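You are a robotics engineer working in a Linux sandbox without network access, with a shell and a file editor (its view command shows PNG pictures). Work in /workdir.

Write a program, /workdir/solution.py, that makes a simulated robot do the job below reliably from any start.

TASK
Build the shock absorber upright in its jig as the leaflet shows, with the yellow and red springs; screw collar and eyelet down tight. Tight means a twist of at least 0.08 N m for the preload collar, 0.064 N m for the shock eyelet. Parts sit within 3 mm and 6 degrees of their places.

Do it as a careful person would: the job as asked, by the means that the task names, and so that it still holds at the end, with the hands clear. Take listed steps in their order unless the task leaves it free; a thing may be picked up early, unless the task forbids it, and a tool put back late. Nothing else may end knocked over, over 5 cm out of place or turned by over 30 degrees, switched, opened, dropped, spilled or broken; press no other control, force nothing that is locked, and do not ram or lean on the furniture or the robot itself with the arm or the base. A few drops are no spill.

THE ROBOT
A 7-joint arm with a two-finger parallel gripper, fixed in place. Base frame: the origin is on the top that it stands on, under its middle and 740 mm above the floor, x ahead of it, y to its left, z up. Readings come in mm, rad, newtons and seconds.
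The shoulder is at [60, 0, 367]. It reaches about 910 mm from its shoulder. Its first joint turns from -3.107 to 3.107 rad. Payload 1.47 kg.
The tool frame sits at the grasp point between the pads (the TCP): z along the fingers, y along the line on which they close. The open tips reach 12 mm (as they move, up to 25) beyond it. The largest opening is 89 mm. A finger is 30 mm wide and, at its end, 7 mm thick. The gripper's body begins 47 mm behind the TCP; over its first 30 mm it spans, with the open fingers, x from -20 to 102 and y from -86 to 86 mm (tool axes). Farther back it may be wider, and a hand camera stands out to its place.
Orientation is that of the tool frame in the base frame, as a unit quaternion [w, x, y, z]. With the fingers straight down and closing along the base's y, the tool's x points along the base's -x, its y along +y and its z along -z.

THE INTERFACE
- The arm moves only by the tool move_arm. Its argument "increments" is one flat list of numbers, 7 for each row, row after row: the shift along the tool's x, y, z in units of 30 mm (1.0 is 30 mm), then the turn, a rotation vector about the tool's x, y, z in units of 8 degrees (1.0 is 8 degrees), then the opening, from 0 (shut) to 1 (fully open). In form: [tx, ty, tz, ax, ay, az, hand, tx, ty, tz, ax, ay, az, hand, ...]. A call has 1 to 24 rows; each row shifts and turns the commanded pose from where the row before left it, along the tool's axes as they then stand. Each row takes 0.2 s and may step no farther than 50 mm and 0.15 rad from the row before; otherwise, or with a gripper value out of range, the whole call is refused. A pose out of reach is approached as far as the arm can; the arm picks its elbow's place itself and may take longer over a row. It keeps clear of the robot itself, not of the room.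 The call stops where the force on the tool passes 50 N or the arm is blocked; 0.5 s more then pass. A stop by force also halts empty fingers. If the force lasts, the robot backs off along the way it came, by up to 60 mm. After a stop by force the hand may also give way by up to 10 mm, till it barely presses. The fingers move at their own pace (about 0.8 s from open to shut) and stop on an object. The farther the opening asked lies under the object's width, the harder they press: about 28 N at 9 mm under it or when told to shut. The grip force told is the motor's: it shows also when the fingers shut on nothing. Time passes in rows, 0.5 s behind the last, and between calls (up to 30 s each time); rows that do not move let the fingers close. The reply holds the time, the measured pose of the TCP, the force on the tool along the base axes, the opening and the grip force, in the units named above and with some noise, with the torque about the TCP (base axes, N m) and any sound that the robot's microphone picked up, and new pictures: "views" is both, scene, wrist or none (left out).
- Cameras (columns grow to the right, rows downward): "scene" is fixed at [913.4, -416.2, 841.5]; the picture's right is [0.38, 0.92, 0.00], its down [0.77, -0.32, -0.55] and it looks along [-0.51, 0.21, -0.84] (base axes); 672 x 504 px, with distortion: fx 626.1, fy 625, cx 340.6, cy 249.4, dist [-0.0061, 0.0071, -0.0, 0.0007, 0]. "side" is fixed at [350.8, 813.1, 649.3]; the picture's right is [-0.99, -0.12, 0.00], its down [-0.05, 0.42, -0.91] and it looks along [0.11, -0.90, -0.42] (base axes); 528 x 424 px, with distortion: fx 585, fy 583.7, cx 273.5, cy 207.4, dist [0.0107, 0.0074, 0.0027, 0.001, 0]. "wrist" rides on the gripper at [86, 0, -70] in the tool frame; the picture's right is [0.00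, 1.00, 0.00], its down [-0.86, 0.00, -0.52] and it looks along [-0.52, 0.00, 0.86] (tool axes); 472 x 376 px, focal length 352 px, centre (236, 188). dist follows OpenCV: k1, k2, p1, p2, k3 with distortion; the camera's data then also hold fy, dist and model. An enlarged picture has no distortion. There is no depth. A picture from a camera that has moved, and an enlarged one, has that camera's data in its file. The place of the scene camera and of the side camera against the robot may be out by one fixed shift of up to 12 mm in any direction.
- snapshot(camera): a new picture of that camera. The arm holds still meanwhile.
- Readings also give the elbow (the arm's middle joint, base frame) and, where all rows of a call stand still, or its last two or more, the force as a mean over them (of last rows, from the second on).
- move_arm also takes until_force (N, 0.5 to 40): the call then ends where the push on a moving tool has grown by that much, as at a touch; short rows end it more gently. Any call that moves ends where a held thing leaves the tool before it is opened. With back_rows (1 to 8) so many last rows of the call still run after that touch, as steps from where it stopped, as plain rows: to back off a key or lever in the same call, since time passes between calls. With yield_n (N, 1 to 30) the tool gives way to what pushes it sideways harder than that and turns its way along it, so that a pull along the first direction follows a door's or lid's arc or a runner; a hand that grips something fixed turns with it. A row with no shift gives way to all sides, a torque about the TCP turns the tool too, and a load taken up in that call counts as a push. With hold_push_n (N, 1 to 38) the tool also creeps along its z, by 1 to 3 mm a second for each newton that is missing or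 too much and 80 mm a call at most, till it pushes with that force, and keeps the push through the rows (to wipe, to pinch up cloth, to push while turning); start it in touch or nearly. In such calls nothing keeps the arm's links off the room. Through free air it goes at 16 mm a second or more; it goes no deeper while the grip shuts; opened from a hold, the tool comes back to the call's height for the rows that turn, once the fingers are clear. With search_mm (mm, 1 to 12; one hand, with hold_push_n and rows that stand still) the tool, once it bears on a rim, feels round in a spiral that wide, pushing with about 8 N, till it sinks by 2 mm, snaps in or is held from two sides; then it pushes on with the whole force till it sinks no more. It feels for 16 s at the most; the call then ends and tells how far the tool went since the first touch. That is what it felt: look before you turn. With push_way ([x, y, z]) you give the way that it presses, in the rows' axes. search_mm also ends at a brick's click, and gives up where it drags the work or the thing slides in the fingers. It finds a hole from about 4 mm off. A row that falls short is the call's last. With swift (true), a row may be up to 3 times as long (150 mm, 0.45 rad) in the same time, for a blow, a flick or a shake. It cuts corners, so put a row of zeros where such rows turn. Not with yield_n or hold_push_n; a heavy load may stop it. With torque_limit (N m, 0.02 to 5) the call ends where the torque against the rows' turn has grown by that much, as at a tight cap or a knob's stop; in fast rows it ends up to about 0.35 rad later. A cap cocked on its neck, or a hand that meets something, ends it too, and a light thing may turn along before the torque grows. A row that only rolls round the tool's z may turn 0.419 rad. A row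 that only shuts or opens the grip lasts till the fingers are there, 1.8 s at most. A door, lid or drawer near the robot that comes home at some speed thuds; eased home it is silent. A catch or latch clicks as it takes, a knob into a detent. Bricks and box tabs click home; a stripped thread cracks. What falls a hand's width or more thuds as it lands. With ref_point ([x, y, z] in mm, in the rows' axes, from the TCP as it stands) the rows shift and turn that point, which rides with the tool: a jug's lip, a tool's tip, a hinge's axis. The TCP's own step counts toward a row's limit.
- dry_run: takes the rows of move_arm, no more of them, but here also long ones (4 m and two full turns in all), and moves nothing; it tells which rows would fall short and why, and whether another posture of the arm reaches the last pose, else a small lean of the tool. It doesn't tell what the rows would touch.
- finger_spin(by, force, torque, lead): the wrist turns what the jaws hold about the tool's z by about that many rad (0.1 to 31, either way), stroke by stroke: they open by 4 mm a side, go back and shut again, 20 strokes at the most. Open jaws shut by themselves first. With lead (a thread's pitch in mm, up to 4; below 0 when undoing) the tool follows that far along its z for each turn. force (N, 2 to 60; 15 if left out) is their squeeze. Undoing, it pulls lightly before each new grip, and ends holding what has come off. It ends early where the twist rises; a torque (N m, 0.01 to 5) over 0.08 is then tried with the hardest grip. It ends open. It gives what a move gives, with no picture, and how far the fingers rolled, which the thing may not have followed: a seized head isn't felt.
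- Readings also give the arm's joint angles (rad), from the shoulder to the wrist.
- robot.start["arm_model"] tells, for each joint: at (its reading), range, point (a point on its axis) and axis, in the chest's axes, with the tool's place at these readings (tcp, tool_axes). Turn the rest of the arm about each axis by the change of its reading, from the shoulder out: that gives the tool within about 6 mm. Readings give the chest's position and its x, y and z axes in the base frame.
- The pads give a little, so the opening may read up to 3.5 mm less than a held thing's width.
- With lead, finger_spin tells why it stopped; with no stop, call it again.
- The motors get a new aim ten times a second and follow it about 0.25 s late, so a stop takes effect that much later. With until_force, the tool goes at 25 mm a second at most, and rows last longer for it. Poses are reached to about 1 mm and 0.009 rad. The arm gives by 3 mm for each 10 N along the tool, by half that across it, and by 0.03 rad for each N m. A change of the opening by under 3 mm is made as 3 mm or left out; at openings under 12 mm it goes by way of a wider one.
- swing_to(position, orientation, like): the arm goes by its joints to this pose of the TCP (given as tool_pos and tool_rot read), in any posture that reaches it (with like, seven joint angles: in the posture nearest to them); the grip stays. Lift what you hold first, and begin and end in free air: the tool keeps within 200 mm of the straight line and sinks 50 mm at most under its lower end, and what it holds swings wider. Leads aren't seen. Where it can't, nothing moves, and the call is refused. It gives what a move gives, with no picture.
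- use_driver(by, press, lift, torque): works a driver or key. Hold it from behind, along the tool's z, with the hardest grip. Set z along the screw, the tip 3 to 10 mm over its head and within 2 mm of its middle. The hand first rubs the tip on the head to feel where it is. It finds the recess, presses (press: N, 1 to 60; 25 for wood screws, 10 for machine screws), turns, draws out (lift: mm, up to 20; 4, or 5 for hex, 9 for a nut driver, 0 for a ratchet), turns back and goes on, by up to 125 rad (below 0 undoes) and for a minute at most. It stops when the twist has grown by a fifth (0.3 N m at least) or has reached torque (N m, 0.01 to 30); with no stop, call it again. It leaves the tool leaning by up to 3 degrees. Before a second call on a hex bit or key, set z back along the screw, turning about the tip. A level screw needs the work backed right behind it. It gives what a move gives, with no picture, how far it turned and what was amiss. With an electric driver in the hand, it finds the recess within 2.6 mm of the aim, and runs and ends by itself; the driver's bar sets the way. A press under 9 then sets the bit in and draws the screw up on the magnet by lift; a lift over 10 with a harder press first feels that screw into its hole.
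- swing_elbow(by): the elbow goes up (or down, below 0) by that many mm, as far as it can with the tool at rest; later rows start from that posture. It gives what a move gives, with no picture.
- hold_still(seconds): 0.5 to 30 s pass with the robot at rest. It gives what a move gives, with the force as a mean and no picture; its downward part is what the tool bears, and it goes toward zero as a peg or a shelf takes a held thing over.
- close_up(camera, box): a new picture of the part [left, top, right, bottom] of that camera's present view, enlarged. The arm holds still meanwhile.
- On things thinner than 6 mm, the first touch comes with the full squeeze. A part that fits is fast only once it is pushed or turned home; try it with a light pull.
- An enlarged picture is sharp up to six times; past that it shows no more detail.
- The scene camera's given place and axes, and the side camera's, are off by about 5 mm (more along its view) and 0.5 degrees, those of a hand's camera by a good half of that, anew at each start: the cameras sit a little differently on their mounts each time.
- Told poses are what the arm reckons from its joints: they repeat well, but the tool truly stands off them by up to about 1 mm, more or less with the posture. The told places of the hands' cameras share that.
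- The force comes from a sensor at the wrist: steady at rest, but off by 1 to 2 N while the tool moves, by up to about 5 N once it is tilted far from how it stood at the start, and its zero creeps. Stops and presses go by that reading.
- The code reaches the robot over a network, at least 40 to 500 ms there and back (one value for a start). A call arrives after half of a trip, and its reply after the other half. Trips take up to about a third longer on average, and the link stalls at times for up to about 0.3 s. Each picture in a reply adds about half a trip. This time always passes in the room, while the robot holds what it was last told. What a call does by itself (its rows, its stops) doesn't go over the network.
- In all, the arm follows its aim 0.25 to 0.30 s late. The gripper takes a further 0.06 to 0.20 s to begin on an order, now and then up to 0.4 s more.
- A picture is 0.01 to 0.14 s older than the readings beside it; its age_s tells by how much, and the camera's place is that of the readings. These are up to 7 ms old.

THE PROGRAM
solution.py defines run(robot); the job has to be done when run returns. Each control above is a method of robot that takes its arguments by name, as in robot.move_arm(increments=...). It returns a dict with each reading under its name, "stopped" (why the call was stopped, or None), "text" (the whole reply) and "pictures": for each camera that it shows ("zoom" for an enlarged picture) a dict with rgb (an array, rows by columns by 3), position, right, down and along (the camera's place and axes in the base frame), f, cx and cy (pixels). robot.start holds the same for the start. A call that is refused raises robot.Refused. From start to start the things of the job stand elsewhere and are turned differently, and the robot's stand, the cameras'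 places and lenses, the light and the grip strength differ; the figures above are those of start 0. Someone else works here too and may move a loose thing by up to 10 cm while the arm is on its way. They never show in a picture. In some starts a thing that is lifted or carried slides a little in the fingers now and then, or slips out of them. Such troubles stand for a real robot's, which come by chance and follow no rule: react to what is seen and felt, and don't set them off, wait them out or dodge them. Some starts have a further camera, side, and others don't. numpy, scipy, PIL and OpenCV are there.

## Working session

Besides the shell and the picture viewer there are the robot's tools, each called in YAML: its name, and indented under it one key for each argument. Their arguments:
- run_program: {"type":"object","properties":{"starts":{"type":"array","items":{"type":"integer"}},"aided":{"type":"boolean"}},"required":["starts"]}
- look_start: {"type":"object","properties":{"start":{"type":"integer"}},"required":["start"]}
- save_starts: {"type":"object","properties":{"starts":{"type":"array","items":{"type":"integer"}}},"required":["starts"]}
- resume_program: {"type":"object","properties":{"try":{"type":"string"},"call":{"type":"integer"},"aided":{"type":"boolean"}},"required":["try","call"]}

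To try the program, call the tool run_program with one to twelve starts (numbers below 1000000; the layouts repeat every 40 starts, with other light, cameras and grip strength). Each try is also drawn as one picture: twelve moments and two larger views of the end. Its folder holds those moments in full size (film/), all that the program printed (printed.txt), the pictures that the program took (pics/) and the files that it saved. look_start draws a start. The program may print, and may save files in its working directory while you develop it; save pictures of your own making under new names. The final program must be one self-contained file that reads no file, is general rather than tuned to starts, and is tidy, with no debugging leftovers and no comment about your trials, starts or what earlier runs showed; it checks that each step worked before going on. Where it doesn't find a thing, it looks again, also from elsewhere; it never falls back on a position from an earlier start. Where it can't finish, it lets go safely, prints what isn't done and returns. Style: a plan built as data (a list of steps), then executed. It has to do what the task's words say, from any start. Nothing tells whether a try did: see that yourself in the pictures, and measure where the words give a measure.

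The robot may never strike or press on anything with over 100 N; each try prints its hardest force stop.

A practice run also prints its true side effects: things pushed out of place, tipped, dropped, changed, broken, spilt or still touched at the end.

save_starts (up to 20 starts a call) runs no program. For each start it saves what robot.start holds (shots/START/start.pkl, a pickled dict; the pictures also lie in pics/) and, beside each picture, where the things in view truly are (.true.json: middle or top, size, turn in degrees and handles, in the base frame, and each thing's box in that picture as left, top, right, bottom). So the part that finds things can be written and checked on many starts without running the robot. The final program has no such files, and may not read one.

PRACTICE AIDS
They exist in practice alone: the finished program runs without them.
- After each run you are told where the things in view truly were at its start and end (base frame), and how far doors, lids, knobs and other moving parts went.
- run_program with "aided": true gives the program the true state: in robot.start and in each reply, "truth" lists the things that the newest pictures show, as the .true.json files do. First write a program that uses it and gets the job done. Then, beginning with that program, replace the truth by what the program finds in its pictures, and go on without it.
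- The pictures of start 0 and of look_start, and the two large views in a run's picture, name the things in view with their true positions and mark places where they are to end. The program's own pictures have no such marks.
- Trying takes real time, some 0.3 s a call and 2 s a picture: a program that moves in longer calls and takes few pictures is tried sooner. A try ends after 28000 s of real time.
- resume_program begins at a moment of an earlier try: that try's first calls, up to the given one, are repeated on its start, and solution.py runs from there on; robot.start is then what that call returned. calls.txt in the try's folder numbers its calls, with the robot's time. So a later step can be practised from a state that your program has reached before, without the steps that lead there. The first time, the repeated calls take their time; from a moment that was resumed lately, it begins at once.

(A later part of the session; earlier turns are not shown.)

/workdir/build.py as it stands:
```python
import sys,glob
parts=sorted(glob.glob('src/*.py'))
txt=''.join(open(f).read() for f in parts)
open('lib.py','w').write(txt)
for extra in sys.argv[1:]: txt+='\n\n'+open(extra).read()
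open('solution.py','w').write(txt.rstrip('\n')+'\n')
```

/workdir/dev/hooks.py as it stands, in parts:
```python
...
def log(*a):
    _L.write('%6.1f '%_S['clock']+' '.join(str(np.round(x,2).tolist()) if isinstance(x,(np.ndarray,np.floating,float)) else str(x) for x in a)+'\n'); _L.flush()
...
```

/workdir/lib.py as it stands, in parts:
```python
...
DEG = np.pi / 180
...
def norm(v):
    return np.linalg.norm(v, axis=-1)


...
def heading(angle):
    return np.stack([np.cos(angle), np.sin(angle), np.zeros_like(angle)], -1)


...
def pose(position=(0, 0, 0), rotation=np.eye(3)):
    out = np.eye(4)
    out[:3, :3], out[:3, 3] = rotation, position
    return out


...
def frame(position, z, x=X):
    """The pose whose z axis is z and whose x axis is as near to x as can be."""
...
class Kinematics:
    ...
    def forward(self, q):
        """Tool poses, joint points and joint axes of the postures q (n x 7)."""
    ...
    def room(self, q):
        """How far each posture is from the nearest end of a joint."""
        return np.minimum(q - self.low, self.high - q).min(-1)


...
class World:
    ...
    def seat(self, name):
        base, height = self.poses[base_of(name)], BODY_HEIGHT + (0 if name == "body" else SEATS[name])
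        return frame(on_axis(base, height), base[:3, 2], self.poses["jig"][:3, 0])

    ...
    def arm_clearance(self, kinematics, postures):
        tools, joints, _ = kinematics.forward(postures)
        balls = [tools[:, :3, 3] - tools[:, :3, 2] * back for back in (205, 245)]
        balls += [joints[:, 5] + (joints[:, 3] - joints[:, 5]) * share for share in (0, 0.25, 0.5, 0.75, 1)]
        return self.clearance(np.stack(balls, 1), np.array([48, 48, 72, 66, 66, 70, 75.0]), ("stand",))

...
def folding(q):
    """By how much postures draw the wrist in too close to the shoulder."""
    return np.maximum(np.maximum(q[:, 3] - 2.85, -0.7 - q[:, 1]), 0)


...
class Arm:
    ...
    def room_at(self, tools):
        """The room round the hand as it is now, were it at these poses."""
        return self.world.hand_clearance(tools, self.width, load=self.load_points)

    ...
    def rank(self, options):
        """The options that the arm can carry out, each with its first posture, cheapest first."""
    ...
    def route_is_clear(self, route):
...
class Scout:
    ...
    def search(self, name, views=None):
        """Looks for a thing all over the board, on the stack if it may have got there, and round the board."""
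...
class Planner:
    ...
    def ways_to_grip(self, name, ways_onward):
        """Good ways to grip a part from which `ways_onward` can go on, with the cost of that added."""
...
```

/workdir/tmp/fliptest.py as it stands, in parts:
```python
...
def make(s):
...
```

run_program:
  starts: [160,166,170,171,173,181,182,183,184,185,187,188]
  aided: true

```text
start 160: the program ran to its end; ended at 1792 s after 1087 calls; force stops 0; side effects: none; picture: runs/046_start160/film.png
truly, at the start (base frame, mm): shock body middle [611.0, -348.0, 26.0], turned -135.0 degrees; short spring middle [549.0, -159.0, 22.0], turned 127.0 degrees; spring coupler middle [521.0, -379.0, 15.0], turned 79.0 degrees; long red spring middle [282.0, -91.0, 43.0], turned 162.0 degrees; spring cup middle [402.0, -98.0, 15.0], turned 169.0 degrees; preload collar middle [220.0, -268.0, 15.0], turned -121.0 degrees; shock eyelet middle [540.0, -220.0, 14.0], turned -114.0 degrees; long green spring middle [240.0, -170.0, 43.0], turned 135.0 degrees
truly, at the end (base frame, mm): shock body middle [407.0, -301.0, 115.0], turned 130.0 degrees; short spring middle [407.0, -301.0, 87.0], turned 94.0 degrees; spring coupler middle [407.0, -301.0, 107.0], turned 46.0 degrees; long red spring middle [407.0, -301.0, 145.0], turned 163.0 degrees; spring cup middle [407.0, -301.0, 182.0], turned 169.0 degrees; preload collar middle [407.0, -301.0, 67.0], turned -64.0 degrees; shock eyelet middle [407.0, -301.0, 207.0], turned -48.0 degrees; shock jig middle [407.0, -301.0, 28.0], turned 133.0 degrees; shock kit board middle [432.0, -276.0, 12.0], turned 135.0 degrees; long green spring middle [241.0, -170.0, 43.0], turned 135.0 degrees; shock leaflet middle [150.0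, -481.0, 133.0], turned 128.0 degrees
{'eyelet': 'swing', 'cup': 'swing'}
Trouble: the cup slipped out of the fingers.
Trouble: the cup slipped out of the fingers.
Trouble: the eyelet slipped out of the fingers.
Trouble: the eyelet slipped out of the fingers.
Trouble: the eyelet slipped out of the fingers.
Trouble: the eyelet slipped out of the fingers.
The shock absorber is built.

start 166: the program ran to its end; ended at 1666 s after 1052 calls; force stops 0; side effects: none; picture: runs/046_start166/film.png
truly, at the start (base frame, mm): shock body middle [678.0, 136.0, 26.0], turned -90.0 degrees; short spring middle [642.0, -42.0, 26.0], turned -178.0 degrees; spring coupler middle [369.0, 67.0, 15.0], turned -50.0 degrees; long red spring middle [386.0, -44.0, 43.0], turned 126.0 degrees; spring cup middle [382.0, 200.0, 15.0], turned -78.0 degrees; preload collar middle [448.0, 201.0, 15.0], turned 50.0 degrees; shock eyelet middle [555.0, 175.0, 14.0], turned -27.0 degrees; shock jig middle [500.0, 25.0, 28.0], turned 180.0 degrees; shock leaflet middle [489.0, -225.0, 133.0], turned -177.0 degrees; shock kit board middle [500.0, 60.0, 12.0], turned 180.0 degrees; long green spring middle [290.0, 0.0, 43.0], turned 180.0 degrees
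truly, at the end (base frame, mm): shock body middle [500.0, 26.0, 115.0], turned 173.0 degrees; short spring middle [499.0, 26.0, 87.0], turned 166.0 degrees; spring coupler middle [499.0, 26.0, 107.0], turned -26.0 degrees; long red spring middle [500.0, 26.0, 145.0], turned 144.0 degrees; spring cup middle [499.0, 26.0, 182.0], turned -47.0 degrees; preload collar middle [500.0, 26.0, 67.0], turned 6.0 degrees; shock eyelet middle [500.0, 26.0, 207.0], turned -5.0 degrees; shock jig middle [500.0, 26.0, 28.0], turned 176.0 degrees; shock leaflet middle [489.0, -225.0, 133.0], turned -177.0 degrees; shock kit board middle [500.0, 60.0, 12.0], turned 180.0 degrees; long green spring middle [290.0, 0.0, 43.0], turned 180.0 degrees
{'eyelet': 'swing', 'cup': 'above'}
Trouble: the cup slipped out of the fingers.
Trouble: the eyelet slipped out of the fingers.
Trouble: the eyelet slipped out of the fingers.
Trouble: the eyelet slipped out of the fingers.
Trouble: the eyelet slipped out of the fingers.
The shock absorber is built.

start 170: the program ran to its end; ended at 1564 s after 1047 calls; force stops 0; side effects: none; picture: runs/046_start170/film.png
truly, at the start (base frame, mm): shock body middle [678.0, 286.0, 26.0], turned -90.0 degrees; short spring middle [649.0, 48.0, 22.0], turned 29.0 degrees; spring coupler middle [507.0, 67.0, 15.0], turned 63.0 degrees; long red spring middle [535.0, 320.0, 43.0], turned -29.0 degrees; spring cup middle [240.0, 279.0, 15.0], turned 6.0 degrees; preload collar middle [689.0, 348.0, 15.0], turned 27.0 degrees; shock eyelet middle [481.0, 341.0, 14.0], turned 13.0 degrees; long green spring middle [290.0, 150.0, 43.0], turned -180.0 degrees; shock jig middle [500.0, 175.0, 28.0], turned 180.0 degrees;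 shock kit board middle [500.0, 210.0, 12.0], turned 180.0 degrees; shock leaflet middle [565.0, -132.0, 133.0], turned -177.0 degrees
truly, at the end (base frame, mm): shock body middle [500.0, 176.0, 115.0], turned 174.0 degrees; short spring middle [500.0, 176.0, 87.0], turned 32.0 degrees; spring coupler middle [500.0, 176.0, 107.0], turned 61.0 degrees; long red spring middle [499.0, 176.0, 145.0], turned -44.0 degrees; spring cup middle [500.0, 176.0, 182.0], turned -92.0 degrees; preload collar middle [500.0, 176.0, 67.0], turned 49.0 degrees; shock eyelet middle [500.0, 176.0, 207.0], turned 176.0 degrees; shock jig middle [500.0, 176.0, 28.0], turned 177.0 degrees; shock kit board middle [500.0, 210.0, 12.0], turned 180.0 degrees; long green spring middle [290.0, 150.0, 43.0], turned 180.0 degrees; shock leaflet middle [565.0, -132.0, 133.0], turned -177.0 degrees
{'eyelet': 'swing', 'body': 'above'}
Trouble: the eyelet slipped out of the fingers.
Trouble: the eyelet slipped out of the fingers.
Trouble: the eyelet slipped out of the fingers.
Trouble: the eyelet slipped out of the fingers.
The shock absorber is built.

start 171: the program ran to its end; ended at 2186 s after 1290 calls; force stops 0; side effects: none; picture: runs/046_start171/film.png
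truly, at the start (base frame, mm): shock body middle [678.0, 86.0, 26.0], turned -90.0 degrees; short spring middle [395.0, -131.0, 26.0], turned 151.0 degrees; spring coupler middle [689.0, -100.0, 15.0], turned 127.0 degrees; long red spring middle [264.0, 81.0, 43.0], turned -129.0 degrees; spring cup middle [305.0, -125.0, 15.0], turned 56.0 degrees; preload collar middle [500.0, 132.0, 15.0], turned -127.0 degrees; shock eyelet middle [433.0, 174.0, 6.0], turned -79.0 degrees; shock jig middle [500.0, -25.0, 28.0], turned 180.0 degrees; shock kit board middle [500.0, 10.0, 12.0], turned 180.0 degrees; long green spring middle [290.0, -50.0, 43.0], turned 180.0 degrees; shock leaflet middle [391.0, -308.0, 133.0], turned 176.0 degrees
truly, at the end (base frame, mm): shock body middle [500.0, -25.0, 115.0], turned 172.0 degrees; short spring middle [500.0, -26.0, 87.0], turned -166.0 degrees; spring coupler middle [501.0, -26.0, 107.0], turned 104.0 degrees; long red spring middle [501.0, -26.0, 145.0], turned 178.0 degrees; spring cup middle [501.0, -25.0, 182.0], turned 30.0 degrees; preload collar middle [500.0, -25.0, 67.0], turned -150.0 degrees; shock eyelet middle [500.0, -25.0, 207.0], turned 174.0 degrees; shock jig middle [500.0, -25.0, 28.0], turned 175.0 degrees; shock kit board middle [500.0, 10.0, 12.0], turned 180.0 degrees; shock leaflet middle [391.0, -308.0, 133.0], turned 176.0 degrees; long green spring middle [290.0, -50.0, 43.0], turned 180.0 degrees
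{'eyelet': 'swing', 'coupler': 'above'}
Trouble: the coupler slipped out of the fingers.
Trouble: the fingers did not close on the cup as they should.
Trouble: the eyelet slipped out of the fingers.
Trouble: the eyelet slipped out of the fingers.
Trouble: the arm finds no way to get there.
Trouble: the arm finds no way to get there.
Trouble: the eyelet slipped out of the fingers.
Trouble: the eyelet slipped out of the fingers.
The shock absorber is built.

start 173: the program ran to its end; ended at 1812 s after 1129 calls; force stops 0; side effects: none; picture: runs/046_start173/film.png
truly, at the start (base frame, mm): shock body middle [628.0, 186.0, 26.0], turned -90.0 degrees; short spring middle [681.0, 50.0, 26.0], turned 52.0 degrees; spring coupler middle [607.0, 265.0, 13.0], turned -78.0 degrees; long red spring middle [350.0, 22.0, 43.0], turned -40.0 degrees; spring cup middle [536.0, 267.0, 12.0], turned 120.0 degrees; preload collar middle [659.0, 124.0, 15.0], turned 154.0 degrees; shock eyelet middle [432.0, 244.0, 14.0], turned 80.0 degrees; shock leaflet middle [357.0, -215.0, 133.0], turned 169.0 degrees; shock jig middle [450.0, 75.0, 28.0], turned 180.0 degrees; shock kit board middle [450.0, 110.0, 12.0], turned 180.0 degrees; long green spring middle [240.0, 50.0, 43.0], turned 180.0 degrees
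truly, at the end (base frame, mm): shock body middle [450.0, 76.0, 115.0], turned 176.0 degrees; short spring middle [450.0, 77.0, 87.0], turned 81.0 degrees; spring coupler middle [449.0, 76.0, 107.0], turned -78.0 degrees; long red spring middle [448.0, 77.0, 145.0], turned -69.0 degrees; spring cup middle [449.0, 77.0, 182.0], turned -15.0 degrees; preload collar middle [450.0, 76.0, 67.0], turned -179.0 degrees; shock eyelet middle [450.0, 76.0, 207.0], turned -1.0 degrees; shock jig middle [450.0, 76.0, 28.0], turned 179.0 degrees; shock kit board middle [450.0, 110.0, 12.0], turned 180.0 degrees; long green spring middle [240.0, 50.0, 43.0], turned 180.0 degrees; shock leaflet middle [357.0, -215.0, 133.0], turned 169.0 degrees
{'eyelet': 'swing', 'cup': 'above'}
Trouble: the cup slipped out of the fingers.
Trouble: the eyelet slipped out of the fingers.
Trouble: the eyelet slipped out of the fingers.
Trouble: the eyelet slipped out of the fingers.
Trouble: the eyelet slipped out of the fingers.
The shock absorber is built.

start 181: the program ran to its end; ended at 1922 s after 1195 calls; force stops 0; side effects: none; picture: runs/046_start181/film.png
truly, at the start (base frame, mm): shock body middle [628.0, 186.0, 26.0], turned -90.0 degrees; short spring middle [624.0, 40.0, 26.0], turned -119.0 degrees; spring coupler middle [579.0, -26.0, 15.0], turned 18.0 degrees; long red spring middle [251.0, -15.0, 43.0], turned -82.0 degrees; spring cup middle [304.0, 140.0, 15.0], turned -133.0 degrees; preload collar middle [601.0, 270.0, 12.0], turned 4.0 degrees; shock eyelet middle [295.0, 74.0, 14.0], turned -44.0 degrees; shock leaflet middle [356.0, -200.0, 133.0], turned -170.0 degrees; shock jig middle [450.0, 75.0, 28.0], turned 180.0 degrees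; long green spring middle [240.0, 50.0, 43.0], turned 180.0 degrees; shock kit board middle [450.0, 110.0, 12.0], turned 180.0 degrees
truly, at the end (base frame, mm): shock body middle [449.0, 76.0, 115.0], turned 176.0 degrees; short spring middle [449.0, 75.0, 87.0], turned -139.0 degrees; spring coupler middle [449.0, 76.0, 107.0], turned 55.0 degrees; long red spring middle [449.0, 76.0, 145.0], turned 128.0 degrees; spring cup middle [449.0, 75.0, 182.0], turned 151.0 degrees; preload collar middle [449.0, 76.0, 67.0], turned 15.0 degrees; shock eyelet middle [449.0, 76.0, 207.0], turned -2.0 degrees; shock jig middle [449.0, 76.0, 28.0], turned 179.0 degrees; shock kit board middle [450.0, 110.0, 12.0], turned 180.0 degrees; long green spring middle [240.0, 50.0, 43.0], turned 180.0 degrees; shock leaflet middle [356.0, -200.0, 133.0], turned -170.0 degrees
{'eyelet': 'swing', 'coupler': 'above'}
Trouble: the body does not go down on to its seat.
Trouble: the coupler slipped out of the fingers.
Trouble: the eyelet slipped out of the fingers.
Trouble: the eyelet slipped out of the fingers.
Trouble: the eyelet slipped out of the fingers.
Trouble: the eyelet slipped out of the fingers.
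The shock absorber is built.

start 182: the program ran to its end; ended at 1796 s after 1060 calls; force stops 0; side effects: none; picture: runs/046_start182/film.png
truly, at the start (base frame, mm): shock body middle [628.0, 286.0, 26.0], turned -90.0 degrees; short spring middle [641.0, 44.0, 22.0], turned -99.0 degrees; spring coupler middle [681.0, 116.0, 15.0], turned -65.0 degrees; long red spring middle [305.0, 267.0, 43.0], turned 87.0 degrees; spring cup middle [480.0, 325.0, 15.0], turned 35.0 degrees; preload collar middle [403.0, 342.0, 15.0], turned 161.0 degrees; shock eyelet middle [311.0, 220.0, 14.0], turned 109.0 degrees; shock leaflet middle [374.0, -112.0, 133.0], turned 179.0 degrees; shock jig middle [450.0, 175.0, 28.0], turned 180.0 degrees
truly, at the end (base frame, mm): shock body middle [450.0, 176.0, 115.0], turned 174.0 degrees; short spring middle [450.0, 176.0, 87.0], turned -101.0 degrees; spring coupler middle [451.0, 176.0, 107.0], turned -57.0 degrees; long red spring middle [450.0, 176.0, 145.0], turned 68.0 degrees; spring cup middle [451.0, 176.0, 182.0], turned 35.0 degrees; preload collar middle [450.0, 176.0, 67.0], turned 128.0 degrees; shock eyelet middle [351.0, 181.0, 14.0], turned 35.0 degrees; shock jig middle [450.0, 176.0, 28.0], turned 177.0 degrees; shock kit board middle [450.0, 210.0, 12.0], turned 180.0 degrees; long green spring middle [240.0, 150.0, 43.0], turned 180.0 degrees; shock leaflet middle [374.0, -112.0, 133.0], turned 179.0 degrees
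{'eyelet': 'swing', 'coupler': 'swing'}
Trouble: the coupler slipped out of the fingers.
Trouble: the arm finds no way to get there.
Trouble: the eyelet slipped out of the fingers.
Trouble: the arm finds no way to get there.
Trouble: the arm finds no way to get there.
Trouble: the arm finds no way to get there.
Trouble: the arm finds no way to get there.
Trouble: the arm finds no way to get there.
Trouble: the arm finds no way to get there.
Trouble: the arm finds no way to get there.
Trouble: the arm finds no way to get there.
Not done: put the eyelet on; screw the eyelet down tight; take the hand away.

start 183: the program ran to its end; ended at 1641 s after 1047 calls; force stops 0; side effects: none; picture: runs/046_start183/film.png
truly, at the start (base frame, mm): shock body middle [678.0, 186.0, 26.0], turned -90.0 degrees; short spring middle [696.0, 47.0, 26.0], turned 100.0 degrees; spring coupler middle [405.0, 35.0, 15.0], turned -15.0 degrees; long red spring middle [351.0, 96.0, 43.0], turned -166.0 degrees; spring cup middle [213.0, 211.0, 12.0], turned -49.0 degrees; preload collar middle [276.0, 141.0, 15.0], turned 20.0 degrees; shock eyelet middle [429.0, 239.0, 14.0], turned 171.0 degrees; shock kit board middle [500.0, 110.0, 12.0], turned 180.0 degrees; shock jig middle [500.0, 75.0, 28.0], turned 180.0 degrees; long green spring middle [290.0, 50.0, 43.0], turned 180.0 degrees
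truly, at the end (base frame, mm): shock body middle [499.0, 76.0, 115.0], turned 176.0 degrees; short spring middle [500.0, 76.0, 87.0], turned 76.0 degrees; spring coupler middle [499.0, 77.0, 107.0], turned -37.0 degrees; long red spring middle [499.0, 77.0, 145.0], turned 16.0 degrees; spring cup middle [499.0, 76.0, 182.0], turned 46.0 degrees; preload collar middle [499.0, 76.0, 67.0], turned 30.0 degrees; shock eyelet middle [499.0, 76.0, 207.0], turned 177.0 degrees; shock jig middle [499.0, 76.0, 28.0], turned 179.0 degrees; shock kit board middle [500.0, 110.0, 12.0], turned 180.0 degrees; long green spring middle [290.0, 50.0, 43.0], turned 180.0 degrees; shock leaflet middle [364.0, -169.0, 133.0], turned 176.0 degrees
{'eyelet': 'swing', 'cup': 'above'}
Trouble: the cup slipped out of the fingers.
Trouble: the eyelet slipped out of the fingers.
Trouble: the eyelet slipped out of the fingers.
Trouble: the eyelet slipped out of the fingers.
Trouble: the eyelet slipped out of the fingers.
The shock absorber is built.

start 184: the program ran to its end; ended at 1645 s after 1037 calls; force stops 0; side effects: none; picture: runs/046_start184/film.png
truly, at the start (base frame, mm): shock body middle [578.0, 236.0, 26.0], turned -90.0 degrees; short spring middle [524.0, -4.0, 22.0], turned 156.0 degrees; spring coupler middle [440.0, 322.0, 11.0], turned 9.0 degrees; long red spring middle [178.0, 169.0, 43.0], turned -166.0 degrees; spring cup middle [273.0, 48.0, 15.0], turned 164.0 degrees; preload collar middle [254.0, 156.0, 15.0], turned -13.0 degrees; shock eyelet middle [300.0, 107.0, 14.0], turned 152.0 degrees; shock jig middle [400.0, 125.0, 28.0], turned 180.0 degrees; shock kit board middle [400.0, 160.0, 12.0], turned 180.0 degrees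; shock leaflet middle [374.0, -176.0, 133.0], turned 171.0 degrees; long green spring middle [190.0, 100.0, 43.0], turned 180.0 degrees
truly, at the end (base frame, mm): shock body middle [400.0, 124.0, 115.0], turned 173.0 degrees; short spring middle [399.0, 125.0, 87.0], turned -174.0 degrees; spring coupler middle [399.0, 124.0, 107.0], turned -8.0 degrees; long red spring middle [398.0, 124.0, 145.0], turned 138.0 degrees; spring cup middle [399.0, 124.0, 182.0], turned -156.0 degrees; preload collar middle [400.0, 124.0, 67.0], turned -15.0 degrees; shock eyelet middle [400.0, 124.0, 207.0], turned 175.0 degrees; shock jig middle [400.0, 124.0, 28.0], turned 176.0 degrees; shock kit board middle [400.0, 160.0, 12.0], turned 180.0 degrees; long green spring middle [190.0, 100.0, 43.0], turned 180.0 degrees; shock leaflet middle [374.0, -176.0, 133.0], turned 171.0 degrees
{'eyelet': 'swing', 'collar': 'above'}
Trouble: the collar slipped out of the fingers.
Trouble: the eyelet slipped out of the fingers.
Trouble: the eyelet slipped out of the fingers.
Trouble: the eyelet slipped out of the fingers.
Trouble: the eyelet slipped out of the fingers.
The shock absorber is built.

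start 185: the program ran to its end; ended at 1839 s after 1146 calls; force stops 0; side effects: none; picture: runs/046_start185/film.png
truly, at the start (base frame, mm): shock body middle [578.0, 186.0, 26.0], turned -90.0 degrees; short spring middle [653.0, 250.0, 26.0], turned -152.0 degrees; spring coupler middle [248.0, 116.0, 15.0], turned 93.0 degrees; long red spring middle [514.0, -10.0, 43.0], turned 154.0 degrees; spring cup middle [330.0, -33.0, 15.0], turned -38.0 degrees; preload collar middle [617.0, -17.0, 15.0], turned -99.0 degrees; shock eyelet middle [490.0, 266.0, 10.0], turned -100.0 degrees; shock kit board middle [400.0, 110.0, 12.0], turned 180.0 degrees; shock jig middle [400.0, 75.0, 28.0], turned 180.0 degrees; long green spring middle [190.0, 50.0, 43.0], turned 180.0 degrees
truly, at the end (base frame, mm): shock body middle [399.0, 75.0, 115.0], turned 176.0 degrees; short spring middle [400.0, 75.0, 87.0], turned -129.0 degrees; spring coupler middle [400.0, 75.0, 107.0], turned 125.0 degrees; long red spring middle [400.0, 74.0, 145.0], turned 151.0 degrees; spring cup middle [400.0, 74.0, 182.0], turned -24.0 degrees; preload collar middle [399.0, 75.0, 67.0], turned -70.0 degrees; shock eyelet middle [399.0, 75.0, 207.0], turned -1.0 degrees; shock jig middle [400.0, 75.0, 28.0], turned 179.0 degrees; shock kit board middle [400.0, 110.0, 12.0], turned 180.0 degrees; long green spring middle [190.0, 50.0, 43.0], turned 180.0 degrees; shock leaflet middle [355.0, -235.0, 133.0], turned 174.0 degrees
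{'eyelet': 'swing', 'coupler': 'swing'}
Trouble: the coupler slipped out of the fingers.
Trouble: the eyelet slipped out of the fingers.
Trouble: the eyelet slipped out of the fingers.
Trouble: the eyelet slipped out of the fingers.
Trouble: the eyelet slipped out of the fingers.
Trouble: the eyelet slipped out of the fingers.
The shock absorber is built.

start 187: the program ran to its end; ended at 1660 s after 1115 calls; force stops 0; side effects: shock long on the floor; picture: runs/046_start187/film.png
truly, at the start (base frame, mm): shock body middle [678.0, 286.0, 26.0], turned -90.0 degrees; short spring middle [580.0, 31.0, 18.0], turned -50.0 degrees; spring coupler middle [580.0, 365.0, 13.0], turned -13.0 degrees; long red spring middle [285.0, 228.0, 43.0], turned -175.0 degrees; spring cup middle [314.0, 86.0, 15.0], turned 85.0 degrees; preload collar middle [456.0, 56.0, 13.0], turned 172.0 degrees; shock eyelet middle [600.0, 154.0, 14.0], turned 40.0 degrees; shock leaflet middle [536.0, -132.0, 133.0], turned -173.0 degrees; shock jig middle [500.0, 175.0, 28.0], turned 180.0 degrees; long green spring middle [290.0, 150.0, 43.0], turned 180.0 degrees; shock kit board middle [500.0, 210.0, 12.0], turned 180.0 degrees
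truly, at the end (base frame, mm): shock body middle [501.0, 175.0, 115.0], turned 178.0 degrees; short spring middle [501.0, 176.0, 87.0], turned -34.0 degrees; spring coupler middle [501.0, 175.0, 107.0], turned -31.0 degrees; long red spring middle [228.0, 348.0, -722.0], turned 105.0 degrees; spring cup middle [314.0, 86.0, 15.0], turned 85.0 degrees; preload collar middle [501.0, 175.0, 67.0], turned -147.0 degrees; shock eyelet middle [600.0, 154.0, 14.0], turned 40.0 degrees; shock leaflet middle [536.0, -132.0, 133.0], turned -173.0 degrees; long green spring middle [290.0, 150.0, 43.0], turned 180.0 degrees; shock jig middle [500.0, 176.0, 28.0], turned 179.0 degrees; shock kit board middle [500.0, 210.0, 12.0], turned 180.0 degrees
{'eyelet': 'swing', 'coupler': 'above'}
Trouble: the coupler slipped out of the fingers.
Trouble: the red spring slipped out of the fingers.
Trouble: the red spring is nowhere to be seen.
Trouble: the red spring is nowhere to be seen.
Trouble: the red spring is nowhere to be seen.
Trouble: the red spring is nowhere to be seen.
Trouble: the red spring is nowhere to be seen.
Trouble: the red spring is nowhere to be seen.
Trouble: the red spring is nowhere to be seen.
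Trouble: the red spring is nowhere to be seen.
Trouble: the red spring is nowhere to be seen.
Not done: put the red spring on; put the spring cup on; see how the jig is turned; put the eyelet on; screw the eyelet down tight; take the hand away.

start 188: the program ran to its end; ended at 3118 s after 1692 calls; force stops 0; side effects: shock eyelet on the floor; picture: runs/046_start188/film.png
truly, at the start (base frame, mm): shock body middle [678.0, 136.0, 26.0], turned -90.0 degrees; short spring middle [671.0, 60.0, 26.0], turned 54.0 degrees; spring coupler middle [670.0, -80.0, 15.0], turned -78.0 degrees; long red spring middle [369.0, 186.0, 43.0], turned 143.0 degrees; spring cup middle [603.0, -87.0, 15.0], turned -175.0 degrees; preload collar middle [513.0, 209.0, 15.0], turned 115.0 degrees; shock eyelet middle [238.0, 189.0, 14.0], turned -33.0 degrees; shock leaflet middle [412.0, -237.0, 133.0], turned 177.0 degrees; shock jig middle [500.0, 25.0, 28.0], turned 180.0 degrees; shock kit board middle [500.0, 60.0, 12.0], turned 180.0 degrees; long green spring middle [290.0, 0.0, 43.0], turned 180.0 degrees
truly, at the end (base frame, mm): shock body middle [501.0, 25.0, 115.0], turned 177.0 degrees; short spring middle [501.0, 25.0, 87.0], turned 22.0 degrees; spring coupler middle [501.0, 25.0, 107.0], turned -97.0 degrees; long red spring middle [500.0, 25.0, 145.0], turned 117.0 degrees; spring cup middle [501.0, 25.0, 182.0], turned -158.0 degrees; preload collar middle [501.0, 25.0, 67.0], turned 97.0 degrees; shock eyelet middle [320.0, 271.0, -731.0], turned -91.0 degrees; long green spring middle [290.0, 0.0, 43.0], turned 180.0 degrees; shock leaflet middle [412.0, -237.0, 133.0], turned 177.0 degrees
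{'eyelet': 'swing', 'coupler': 'above'}
Trouble: the coupler slipped out of the fingers.
Trouble: the eyelet slipped out of the fingers.
Trouble: the eyelet slipped out of the fingers.
Trouble: the eyelet is nowhere to be seen.
Trouble: the eyelet is nowhere to be seen.
Trouble: the eyelet is nowhere to be seen.
Trouble: the eyelet is nowhere to be seen.
Trouble: the eyelet is nowhere to be seen.
Trouble: the eyelet is nowhere to be seen.
Trouble: there is no room to grip the eyelet.
Trouble: the eyelet is nowhere to be seen.
Not done: put the eyelet on; screw the eyelet down tight; take the hand away.
```

```bash
cd /workdir; grep -n '!!' runs/046_start182/log.txt | cut -c1-110 | head -30; echo; awk '/INJECTED drop eyelet/{f=1} f' runs/046_start182/log.txt | grep -v -E "^ *[0-9.]+ +(#|view|twist| best| fit)" | grep -v -E '>> (measure_in_hand|ways_to)' | sed -e 's/ax\[/[/; s/, /,/g; s/^ *//; s/  */ /g' | cut -c1-170 | head -60
```

```text
573: 575.6 !! INJECTED drop coupler [513.3, 180.0, 232.2]
576: 578.5 !! put_on the coupler slipped out of the fingers
577: 578.5 !! assemble the coupler slipped out of the fingers
862: 882.9 !! pick the arm finds no way to get there
863: 882.9 !! assemble the arm finds no way to get there
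950: 979.9 !! INJECTED drop eyelet [352.7, 203.8, 247.7]
953: 982.6 !! put_on the eyelet slipped out of the fingers
954: 982.6 !! assemble the eyelet slipped out of the fingers
1026:1072.1 !! pick the arm finds no way to get there
1027:1072.1 !! assemble the arm finds no way to get there
1098:1172.1 !! pick the arm finds no way to get there
1099:1172.1 !! assemble the arm finds no way to get there
1170:1278.4 !! pick the arm finds no way to get there
1171:1278.4 !! assemble the arm finds no way to get there
1242:1385.2 !! pick the arm finds no way to get there
1243:1385.2 !! assemble the arm finds no way to get there
1314:1486.1 !! pick the arm finds no way to get there
1315:1486.1 !! assemble the arm finds no way to get there
1386:1585.8 !! pick the arm finds no way to get there
1387:1585.8 !! assemble the arm finds no way to get there
1458:1683.4 !! pick the arm finds no way to get there
1459:1683.4 !! assemble the arm finds no way to get there
1530:1781.7 !! pick the arm finds no way to get there
1531:1781.7 !! assemble the arm finds no way to get there

979.9 !! INJECTED drop eyelet [352.7,203.8,247.7]
982.6 !! put_on the eyelet slipped out of the fingers
982.6 !! assemble the eyelet slipped out of the fingers
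982.6 >> recover:
986.3 >> survey:
1009.1 rec jig 0.57 [451.0,175.0,28.0] [0.002,-0.001,1.0] yaw105.9 0.6s TRUE [450.0,176.0,28.0] tilt0 yaw177.0
1009.1 rec green spring 0.90 [240.3,150.5,43.4] [0.003,-0.021,1.0] yaw168.0 3.8s TRUE [240.0,150.0,43.0] tilt0 yaw180.0
1009.1 rec eyelet 0.76 [351.2,181.3,15.0] [0.566,-0.814,-0.129] yaw-145.1 9.0s TRUE [351.0,181.0,14.0] tilt94 yaw35.0
1009.1 >> check_stack:
1009.1 >> confirm:cup
1030.7 rec cup 0.75 [451.1,175.8,181.8] [0.005,-0.001,1.0] yaw-0.4 0.8s TRUE [451.0,176.0,182.0] tilt0 yaw35.0
1030.7 seating cup beside 0.8 above -0.3 lean 1.6
1030.7 >> measure_jig:
1037.7 >> assemble:eyelet
1037.7 >> confirm:eyelet
1053.2 rec eyelet 0.88 [351.2,181.7,15.1] [0.573,-0.814,-0.09] yaw-144.9 7.4s TRUE [351.0,181.0,14.0] tilt94 yaw35.0
1067.5 options 12 2.8s
1067.5 >> pick:eyelet
1072.1 >> make_room:
1072.1 made room False
1072.1 !! pick the arm finds no way to get there
1072.1 !! assemble the arm finds no way to get there
1072.1 >> recover:
1089.7 >> survey:
1108.5 rec jig 0.58 [450.2,176.3,28.0] [0.002,-0.0,1.0] yaw-3.5 0.8s TRUE [450.0,176.0,28.0] tilt0 yaw177.0
1108.5 rec green spring 0.98 [239.1,150.9,42.3] [0.003,-0.001,1.0] yaw172.3 4.1s TRUE [240.0,150.0,43.0] tilt0 yaw180.0
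1108.5 rec eyelet 0.81 [350.5,182.0,13.9] [0.576,-0.815,-0.057] yaw35.1 9.4s TRUE [351.0,181.0,14.0] tilt94 yaw35.0
1108.5 >> check_stack:
1108.5 >> confirm:cup
1130.9 rec cup 0.71 [451.3,175.8,182.2] [0.006,-0.023,1.0] yaw-3.4 0.8s TRUE [451.0,176.0,182.0] tilt0 yaw35.0
1130.9 seating cup beside 1.0 above 0.1 lean 1.6
1130.9 >> measure_jig:
1137.6 >> assemble:eyelet
1137.6 >> confirm:eyelet
1154.0 rec eyelet 0.87 [351.1,181.5,15.0] [0.573,-0.815,-0.09] yaw35.1 7.1s TRUE [351.0,181.0,14.0] tilt94 yaw35.0
1168.0 options 12 2.4s
1168.0 >> pick:eyelet
1172.1 >> make_room:
1172.1 made room False
1172.1 !! pick the arm finds no way to get there
1172.1 !! assemble the arm finds no way to get there
1172.1 >> recover:
1188.9 >> survey:
1212.2 rec jig 0.57 [450.1,176.2,28.1] [0.002,-0.0,1.0] yaw-3.4 0.7s TRUE [450.0,176.0,28.0] tilt0 yaw177.0
1212.2 rec green spring 0.97 [239.3,150.8,43.0] [0.005,-0.002,1.0] yaw-169.0 4.2s TRUE [240.0,150.0,43.0] tilt0 yaw180.0
1212.2 rec eyelet 0.80 [350.6,182.1,14.1] [0.578,-0.814,-0.056] yaw35.2 9.6s TRUE [351.0,181.0,14.0] tilt94 yaw35.0
1212.2 >> check_stack:
1212.2 >> confirm:cup
1234.9 rec cup 0.72 [451.3,175.9,182.1] [0.003,-0.024,1.0] yaw-3.2 0.9s TRUE [451.0,176.0,182.0] tilt0 yaw35.0
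1234.9 seating cup beside 1.0 above -0.1 lean 1.5
1234.9 >> measure_jig:
1241.9 >> assemble:eyelet
1241.9 >> confirm:eyelet
1258.5 rec eyelet 0.84 [351.3,181.3,14.9] [0.573,-0.814,-0.091] yaw35.2 7.6s TRUE [351.0,181.0,14.0] tilt94 yaw35.0
1273.8 options 12 2.9s
1273.8 >> pick:eyelet
1278.4 >> make_room:
1278.4 made room False
1278.4 !! pick the arm finds no way to get there
1278.4 !! assemble the arm finds no way to get there
```

```bash
cd /workdir && n=$(grep -n 'red spring slipped' runs/046_start187/log.txt | head -1 | cut -d: -f1); sed -n "$((n-22)),$((n+3))p" runs/046_start187/log.txt | sed -e 's/ax\[/[/; s/, /,/g; s/^ *//; s/  */ /g' | cut -c1-230
```

```text
750.2 >> ways_to_grip:red spring
750.2 options 8 0.7s
750.2 >> pick:red spring
752.3 #471 move_ 2 [478.0,188.4,324.1] F [0.55,0.26,-1.01] T [-0.01,0.1,0.03] w 50.4 q [0.3,0.14,0.0,1.86,0.24,1.38,-2.4] 
754.0 #472 swing 0 [291.6,223.7,156.5] F [0.4,0.5,-0.6] T [-0.03,0.09,0.07] w 50.4 q [0.36,0.07,0.12,2.54,0.62,0.94,-2.57] 
754.9 #473 move_ 1 [291.5,223.8,156.4] F [0.32,0.52,-0.69] T [-0.02,0.08,0.06] w 50.4 q [0.36,0.08,0.12,2.54,0.62,0.94,-2.57] 
754.9 entered cost 0.67 of 8 last [291.8,223.7,81.0] [-0.458,0.297,-0.838] yaw147.4 x [-0.71,0.45,0.55] [(0.0,-33),52]
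756.2 #475 move_ 2 [291.5,223.8,156.4] F [0.33,0.54,-0.7] T [-0.02,0.07,0.06] w 50.4 q [0.36,0.08,0.12,2.54,0.62,0.94,-2.57] 
756.2 view 84 pick:red spring
756.2 fit red spring 0.98 [284.7,228.2,43.4] [0.002,-0.004,1.0] yaw-160.9 d [-0.27,-0.04,0.0] r [0.07,0.1,0.0] TRUE [285.0,228.0,43.0] tilt0 yaw-175.0
759.8 #477 move_ 13 {'until_force': 7} [292.4,223.4,95.3] F [0.7,0.4,-0.9] T [0.0,0.15,0.08] w 50.4 q [0.46,0.27,0.04,2.52,0.73,0.79,-2.71] 
762.1 #478 move_ 8 {'until_force': 7} [292.6,223.4,81.0] F [0.3,0.4,-0.7] T [-0.03,0.07,0.05] w 50.4 q [0.46,0.32,0.05,2.51,0.75,0.76,-2.74] 
763.5 #479 move_ 2 [292.6,223.4,81.0] F [0.25,0.55,-0.62] T [-0.02,0.08,0.07] w 35.9 q [0.46,0.32,0.05,2.51,0.75,0.76,-2.74] 
764.9 #480 move_ 3 [292.4,223.6,92.0] F [0.2,0.4,-1.4] T [0.01,0.1,0.04] w 35.9 q [0.46,0.28,0.05,2.52,0.73,0.78,-2.71] 
766.7 #481 move_ 5 [292.1,223.7,156.5] F [0.8,0.5,-1.9] T [0.0,0.19,0.09] w 35.9 q [0.45,0.08,0.03,2.54,0.62,0.95,-2.57] 
766.7 >> measure_in_hand:
766.7 view 85 measure_in_hand:
766.7 fit red spring 0.94 [-12.8,-0.3,35.9] [0.541,0.013,-0.841] yaw-55.8 d [-0.06,-0.19,-0.61] r [0.3,0.21,0.55] TRUE [284.0,229.0,119.0] tilt1 yaw-176.0
766.7 best red spring 0.95 [-11.2,-0.4,34.2] [0.542,0.018,-0.84] yaw-56.0 1.2s
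766.7 >> put_on:red spring
769.9 #483 swing 0 [292.3,222.8,249.8] F [0.9,0.2,-1.5] T [0.03,0.19,0.07] w 35.9 q [0.42,-0.16,0.02,2.48,0.53,1.21,-2.42] 
771.5 #484 swing 0 [504.9,165.6,299.7] F [0.4,0.7,-0.9] T [0.0,0.07,0.06] w 0.0 q [0.15,0.16,-0.04,1.98,0.59,1.25,-2.14] the held thing left the tool; the commanded pose is now the measured one 
771.5 !! put_on the red spring slipped out of the fingers
771.5 !! assemble the red spring slipped out of the fingers
771.5 >> recover:
772.8 #485 move_ 3 [504.8,165.8,299.6] F [0.41,0.67,-0.92] T [0.0,0.09,0.07] w 0.0 q [0.15,0.16,-0.04,1.98,0.59,1.25,-2.14] 
```

```bash
cd /workdir && sed -n '852,862p;1018,1026p' runs/046_start182/log.txt | sed -e 's/ax\[/[/; s/, /,/g; s/^ *//; s/  */ /g' | cut -c1-200; cat > tmp/t9.py <<'EOF'
import sys; sys.path.insert(0,'.'); sys.path.insert(0,'tmp')
from fliptest import *
import re
__import__('signal').alarm(200)
w=make(22); W=w.world; P=W.poses; B=P['board']; arm=w.arm
print(B[:3,3])
P['jig']=frame([450,176,28],Z,heading(177*DEG)); P['body']=W.seat('body')
for n in ('collar','yellow spring','coupler','red spring','cup'): P[n]=W.seat(n); W.stack.append(n)
P['green spring']=pose([240,150,43]); P['leaflet']=frame([374,-112+68,0],Z,heading(179*DEG))
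L=open('runs/046_start182/log.txt').read().split('\n')
for ln,T in ((1026,frame([351.2,181.7,15.1],[0.573,-0.814,-0.09],heading(-144.9*DEG))),(862,None)):
    q=[l for l in L[:ln] if ' q [' in l][-1]; arm.joints=np.array(eval(re.search(r' q (\[.*?\])',q).group(1))); arm.width=float(re.search(r' w ([0-9.]+)',q).group(1))
    arm.aim=arm.tool=arm.kinematics.forward(arm.joints)[0][0]
    if T is None:
        m=re.search(r'rec eyelet \S+ (\[.*?\]) ax(\[.*?\]) yaw(\S+)',[l for l in L[:ln] if 'rec eyelet' in l][-1]); T=frame(eval(m.group(1)),eval(m.group(2)),heading(float(m.group(3))*DEG))
    P['eyelet']=T
    opts=w.planner.ways_to_grip('eyelet',w.planner.ways_to_seat); print(len(opts),arm.width,arm.tool[:3,3].round())
    for o in arm.rank(opts)[:4]:
        print('opt',round(o.cost,2),o.path[0][:3,3].round(),o.path[0][:3,2].round(2),o.posture.round(2),o.detail[1],'fold',folding(o.posture[None]).round(2))
        for straight,height in itertools.product((True,False),(0,190,310,460)):
            route=arm.route(o.posture,height,straight)
            postures=np.vstack([np.linspace(a,b,int(np.abs(b-a).max()/0.04)+2) for a,b in zip(route,route[1:])])
            tools=arm.kinematics.forward(postures)[0]; room=arm.room_at(tools); ar=W.arm_clearance(arm.kinematics,postures)
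            fe=np.minimum(norm(tools[:,:3,3]-tools[0,:3,3]),norm(tools[:,:3,3]-tools[-1,:3,3])); ends=min(room[0],room[-1],15); d=room-np.minimum(15,ends-1+0.2*fe); k=d.argmin()
            print('   ',straight,height,arm.route_is_clear(route),'room %.1f %.1f short %.1f at %.0f fold %.2f low %.0f arm %.0f'%(room[0],room[-1],d[k],fe[k],folding(postures).max(),tools[:,2,3].min(),ar.min()))
EOF
python3 build.py; python3 tmp/t9.py
```

```text
876.3 view 107 assemble:eyelet
879.2 #581 swing 0 [428.1,188.3,324.6] F [-0.9,0.6,-0.9] T [-0.06,-0.11,0.0] w 88.7 q [0.37,-0.02,-0.04,2.05,0.26,1.33,-2.37] 
880.8 #582 move_ 1 [429.7,187.8,324.7] F [-0.97,0.59,-0.87] T [-0.08,-0.1,0.0] w 88.7 q [0.37,-0.01,-0.04,2.05,0.26,1.34,-2.38] 
880.8 view 108 assemble:eyelet
880.8 >> ways_to_grip:eyelet
880.8 options 1 0.1s
880.8 >> pick:eyelet
882.9 #584 move_ 2 [429.7,187.8,324.7] F [-0.91,0.68,-0.81] T [-0.08,-0.12,0.0] w 36.4 q [0.37,-0.01,-0.04,2.05,0.26,1.34,-2.38] 
882.9 >> make_room:
882.9 made room False
882.9 !! pick the arm finds no way to get there
1067.5 #700 move_ 1 [450.3,150.6,324.4] F [-1.22,1.01,-0.83] T [-0.17,-0.2,0.07] w 50.0 q [0.52,-0.04,-0.0,2.09,-0.3,1.28,2.21] 
1067.5 view 138 assemble:eyelet
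1067.5 >> ways_to_grip:eyelet
1067.5 options 12 2.8s
1067.5 >> pick:eyelet
1072.1 #702 move_ 2 [450.4,150.7,324.3] F [-1.25,1.03,-0.85] T [-0.18,-0.2,0.07] w 36.7 q [0.52,-0.04,-0.0,2.09,-0.3,1.28,2.21] 
1072.1 >> make_room:
1072.1 made room False
1072.1 !! pick the arm finds no way to get there
[450. 210.   0.]
9 36.7 [450. 150. 324.]
opt 4.09 [358. 172. 116.] [-0.29  0.41 -0.86] [ 0.25  0.2   0.05  2.53  0.76  0.75 -2.55] 29 fold [0.]
    True 0 False room 20.0 -0.5 short -20.0 at 31 fold 0.00 low 116 arm 20
    True 190 False room 20.0 -0.5 short -5.8 at 25 fold 0.00 low 116 arm 20
    True 310 False room 20.0 -0.5 short -9.2 at 47 fold 0.00 low 116 arm 20
    True 460 False room 20.0 -0.5 short -14.1 at 48 fold 0.00 low 116 arm 20
    False 0 False room 20.0 -0.5 short -21.0 at 36 fold 0.00 low 116 arm 20
    False 190 False room 20.0 -0.5 short -8.6 at 76 fold 0.00 low 116 arm 20
    False 310 False room 20.0 -0.5 short -9.2 at 47 fold 0.00 low 116 arm 20
    False 460 False room 20.0 -0.5 short -14.1 at 48 fold 0.00 low 116 arm 20
opt 4.25 [358. 173. 115.] [-0.24  0.35 -0.91] [ 0.9   0.2  -0.55  2.56  0.84  0.74  0.58] 37 fold [0.]
    True 0 False room 20.0 3.2 short -14.1 at 47 fold 0.00 low 115 arm 20
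    True 190 False room 20.0 3.2 short -6.4 at 44 fold 0.00 low 115 arm 20
    True 310 False room 20.0 3.2 short -10.2 at 41 fold 0.00 low 115 arm 20
    True 460 False room 20.0 3.2 short -12.9 at 39 fold 0.00 low 115 arm 20
    False 0 False room 20.0 3.2 short -14.1 at 47 fold 0.00 low 115 arm 20
    False 190 False room 20.0 3.2 short -6.4 at 44 fold 0.00 low 115 arm 20
    False 310 False room 20.0 3.2 short -10.2 at 41 fold 0.00 low 115 arm 20
    False 460 False room 20.0 3.2 short -12.9 at 39 fold 0.00 low 115 arm 20
opt 4.47 [357. 174. 112.] [-0.05  0.07 -1.  ] [ 0.64  0.47 -0.27  2.15 -2.76 -0.59  1.04] 37 fold [0.]
    True 0 False room 20.0 10.9 short -13.3 at 105 fold 0.00 low 112 arm 20
    True 190 False room 20.0 10.9 short -7.3 at 86 fold 0.00 low 112 arm 20
    True 310 False room 20.0 10.9 short -6.9 at 30 fold 0.03 low 112 arm 20
    True 460 False room 20.0 10.9 short -10.6 at 30 fold 0.15 low 112 arm 20
    False 0 False room 20.0 10.9 short -15.1 at 41 fold 0.00 low 112 arm 20
    False 190 False room 20.0 10.9 short -3.9 at 31 fold 0.00 low 112 arm 20
    False 310 False room 20.0 10.9 short -6.9 at 30 fold 0.00 low 112 arm 20
    False 460 False room 20.0 10.9 short -10.6 at 30 fold 0.00 low 112 arm 20
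opt 5.07 [357. 173. 113.] [-0.05  0.07 -1.  ] [ 0.64  0.46 -0.27  2.15 -2.77 -0.6   1.04] 37 fold [0.]
    True 0 False room 20.0 11.1 short -12.7 at 104 fold 0.00 low 113 arm 20
    True 190 False room 20.0 11.1 short -6.5 at 85 fold 0.00 low 113 arm 20
    True 310 False room 20.0 11.1 short -7.0 at 30 fold 0.03 low 113 arm 20
    True 460 False room 20.0 11.1 short -10.6 at 30 fold 0.15 low 113 arm 20
    False 0 False room 20.0 11.1 short -15.0 at 41 fold 0.00 low 113 arm 20
    False 190 False room 20.0 11.1 short -3.8 at 31 fold 0.00 low 113 arm 20
    False 310 False room 20.0 11.1 short -7.0 at 30 fold 0.00 low 113 arm 20
    False 460 False room 20.0 11.1 short -10.6 at 30 fold 0.00 low 113 arm 20
1 36.4 [428. 187. 324.]
opt 1.23 [328. 225. 114.] [-0.67 -0.23 -0.71] [-0.04  0.72  0.67  1.96 -0.18  1.37 -2.68] 37 fold [0.]
    True 0 False room 20.0 14.2 short -17.5 at 30 fold 0.00 low 114 arm 20
    True 190 False room 20.0 14.2 short -1.0 at 15 fold 0.00 low 114 arm 20
    True 310 False room 20.0 14.2 short -1.9 at 18 fold 0.00 low 114 arm 20
    True 460 False room 20.0 14.2 short -2.1 at 33 fold 0.00 low 114 arm 20
    False 0 False room 20.0 14.2 short -17.5 at 30 fold 0.00 low 114 arm 20
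    False 190 False room 20.0 14.2 short -1.0 at 15 fold 0.00 low 114 arm 20
    False 310 False room 20.0 14.2 short -1.9 at 18 fold 0.00 low 114 arm 20
    False 460 False room 20.0 14.2 short -2.1 at 33 fold 0.00 low 114 arm 20
```

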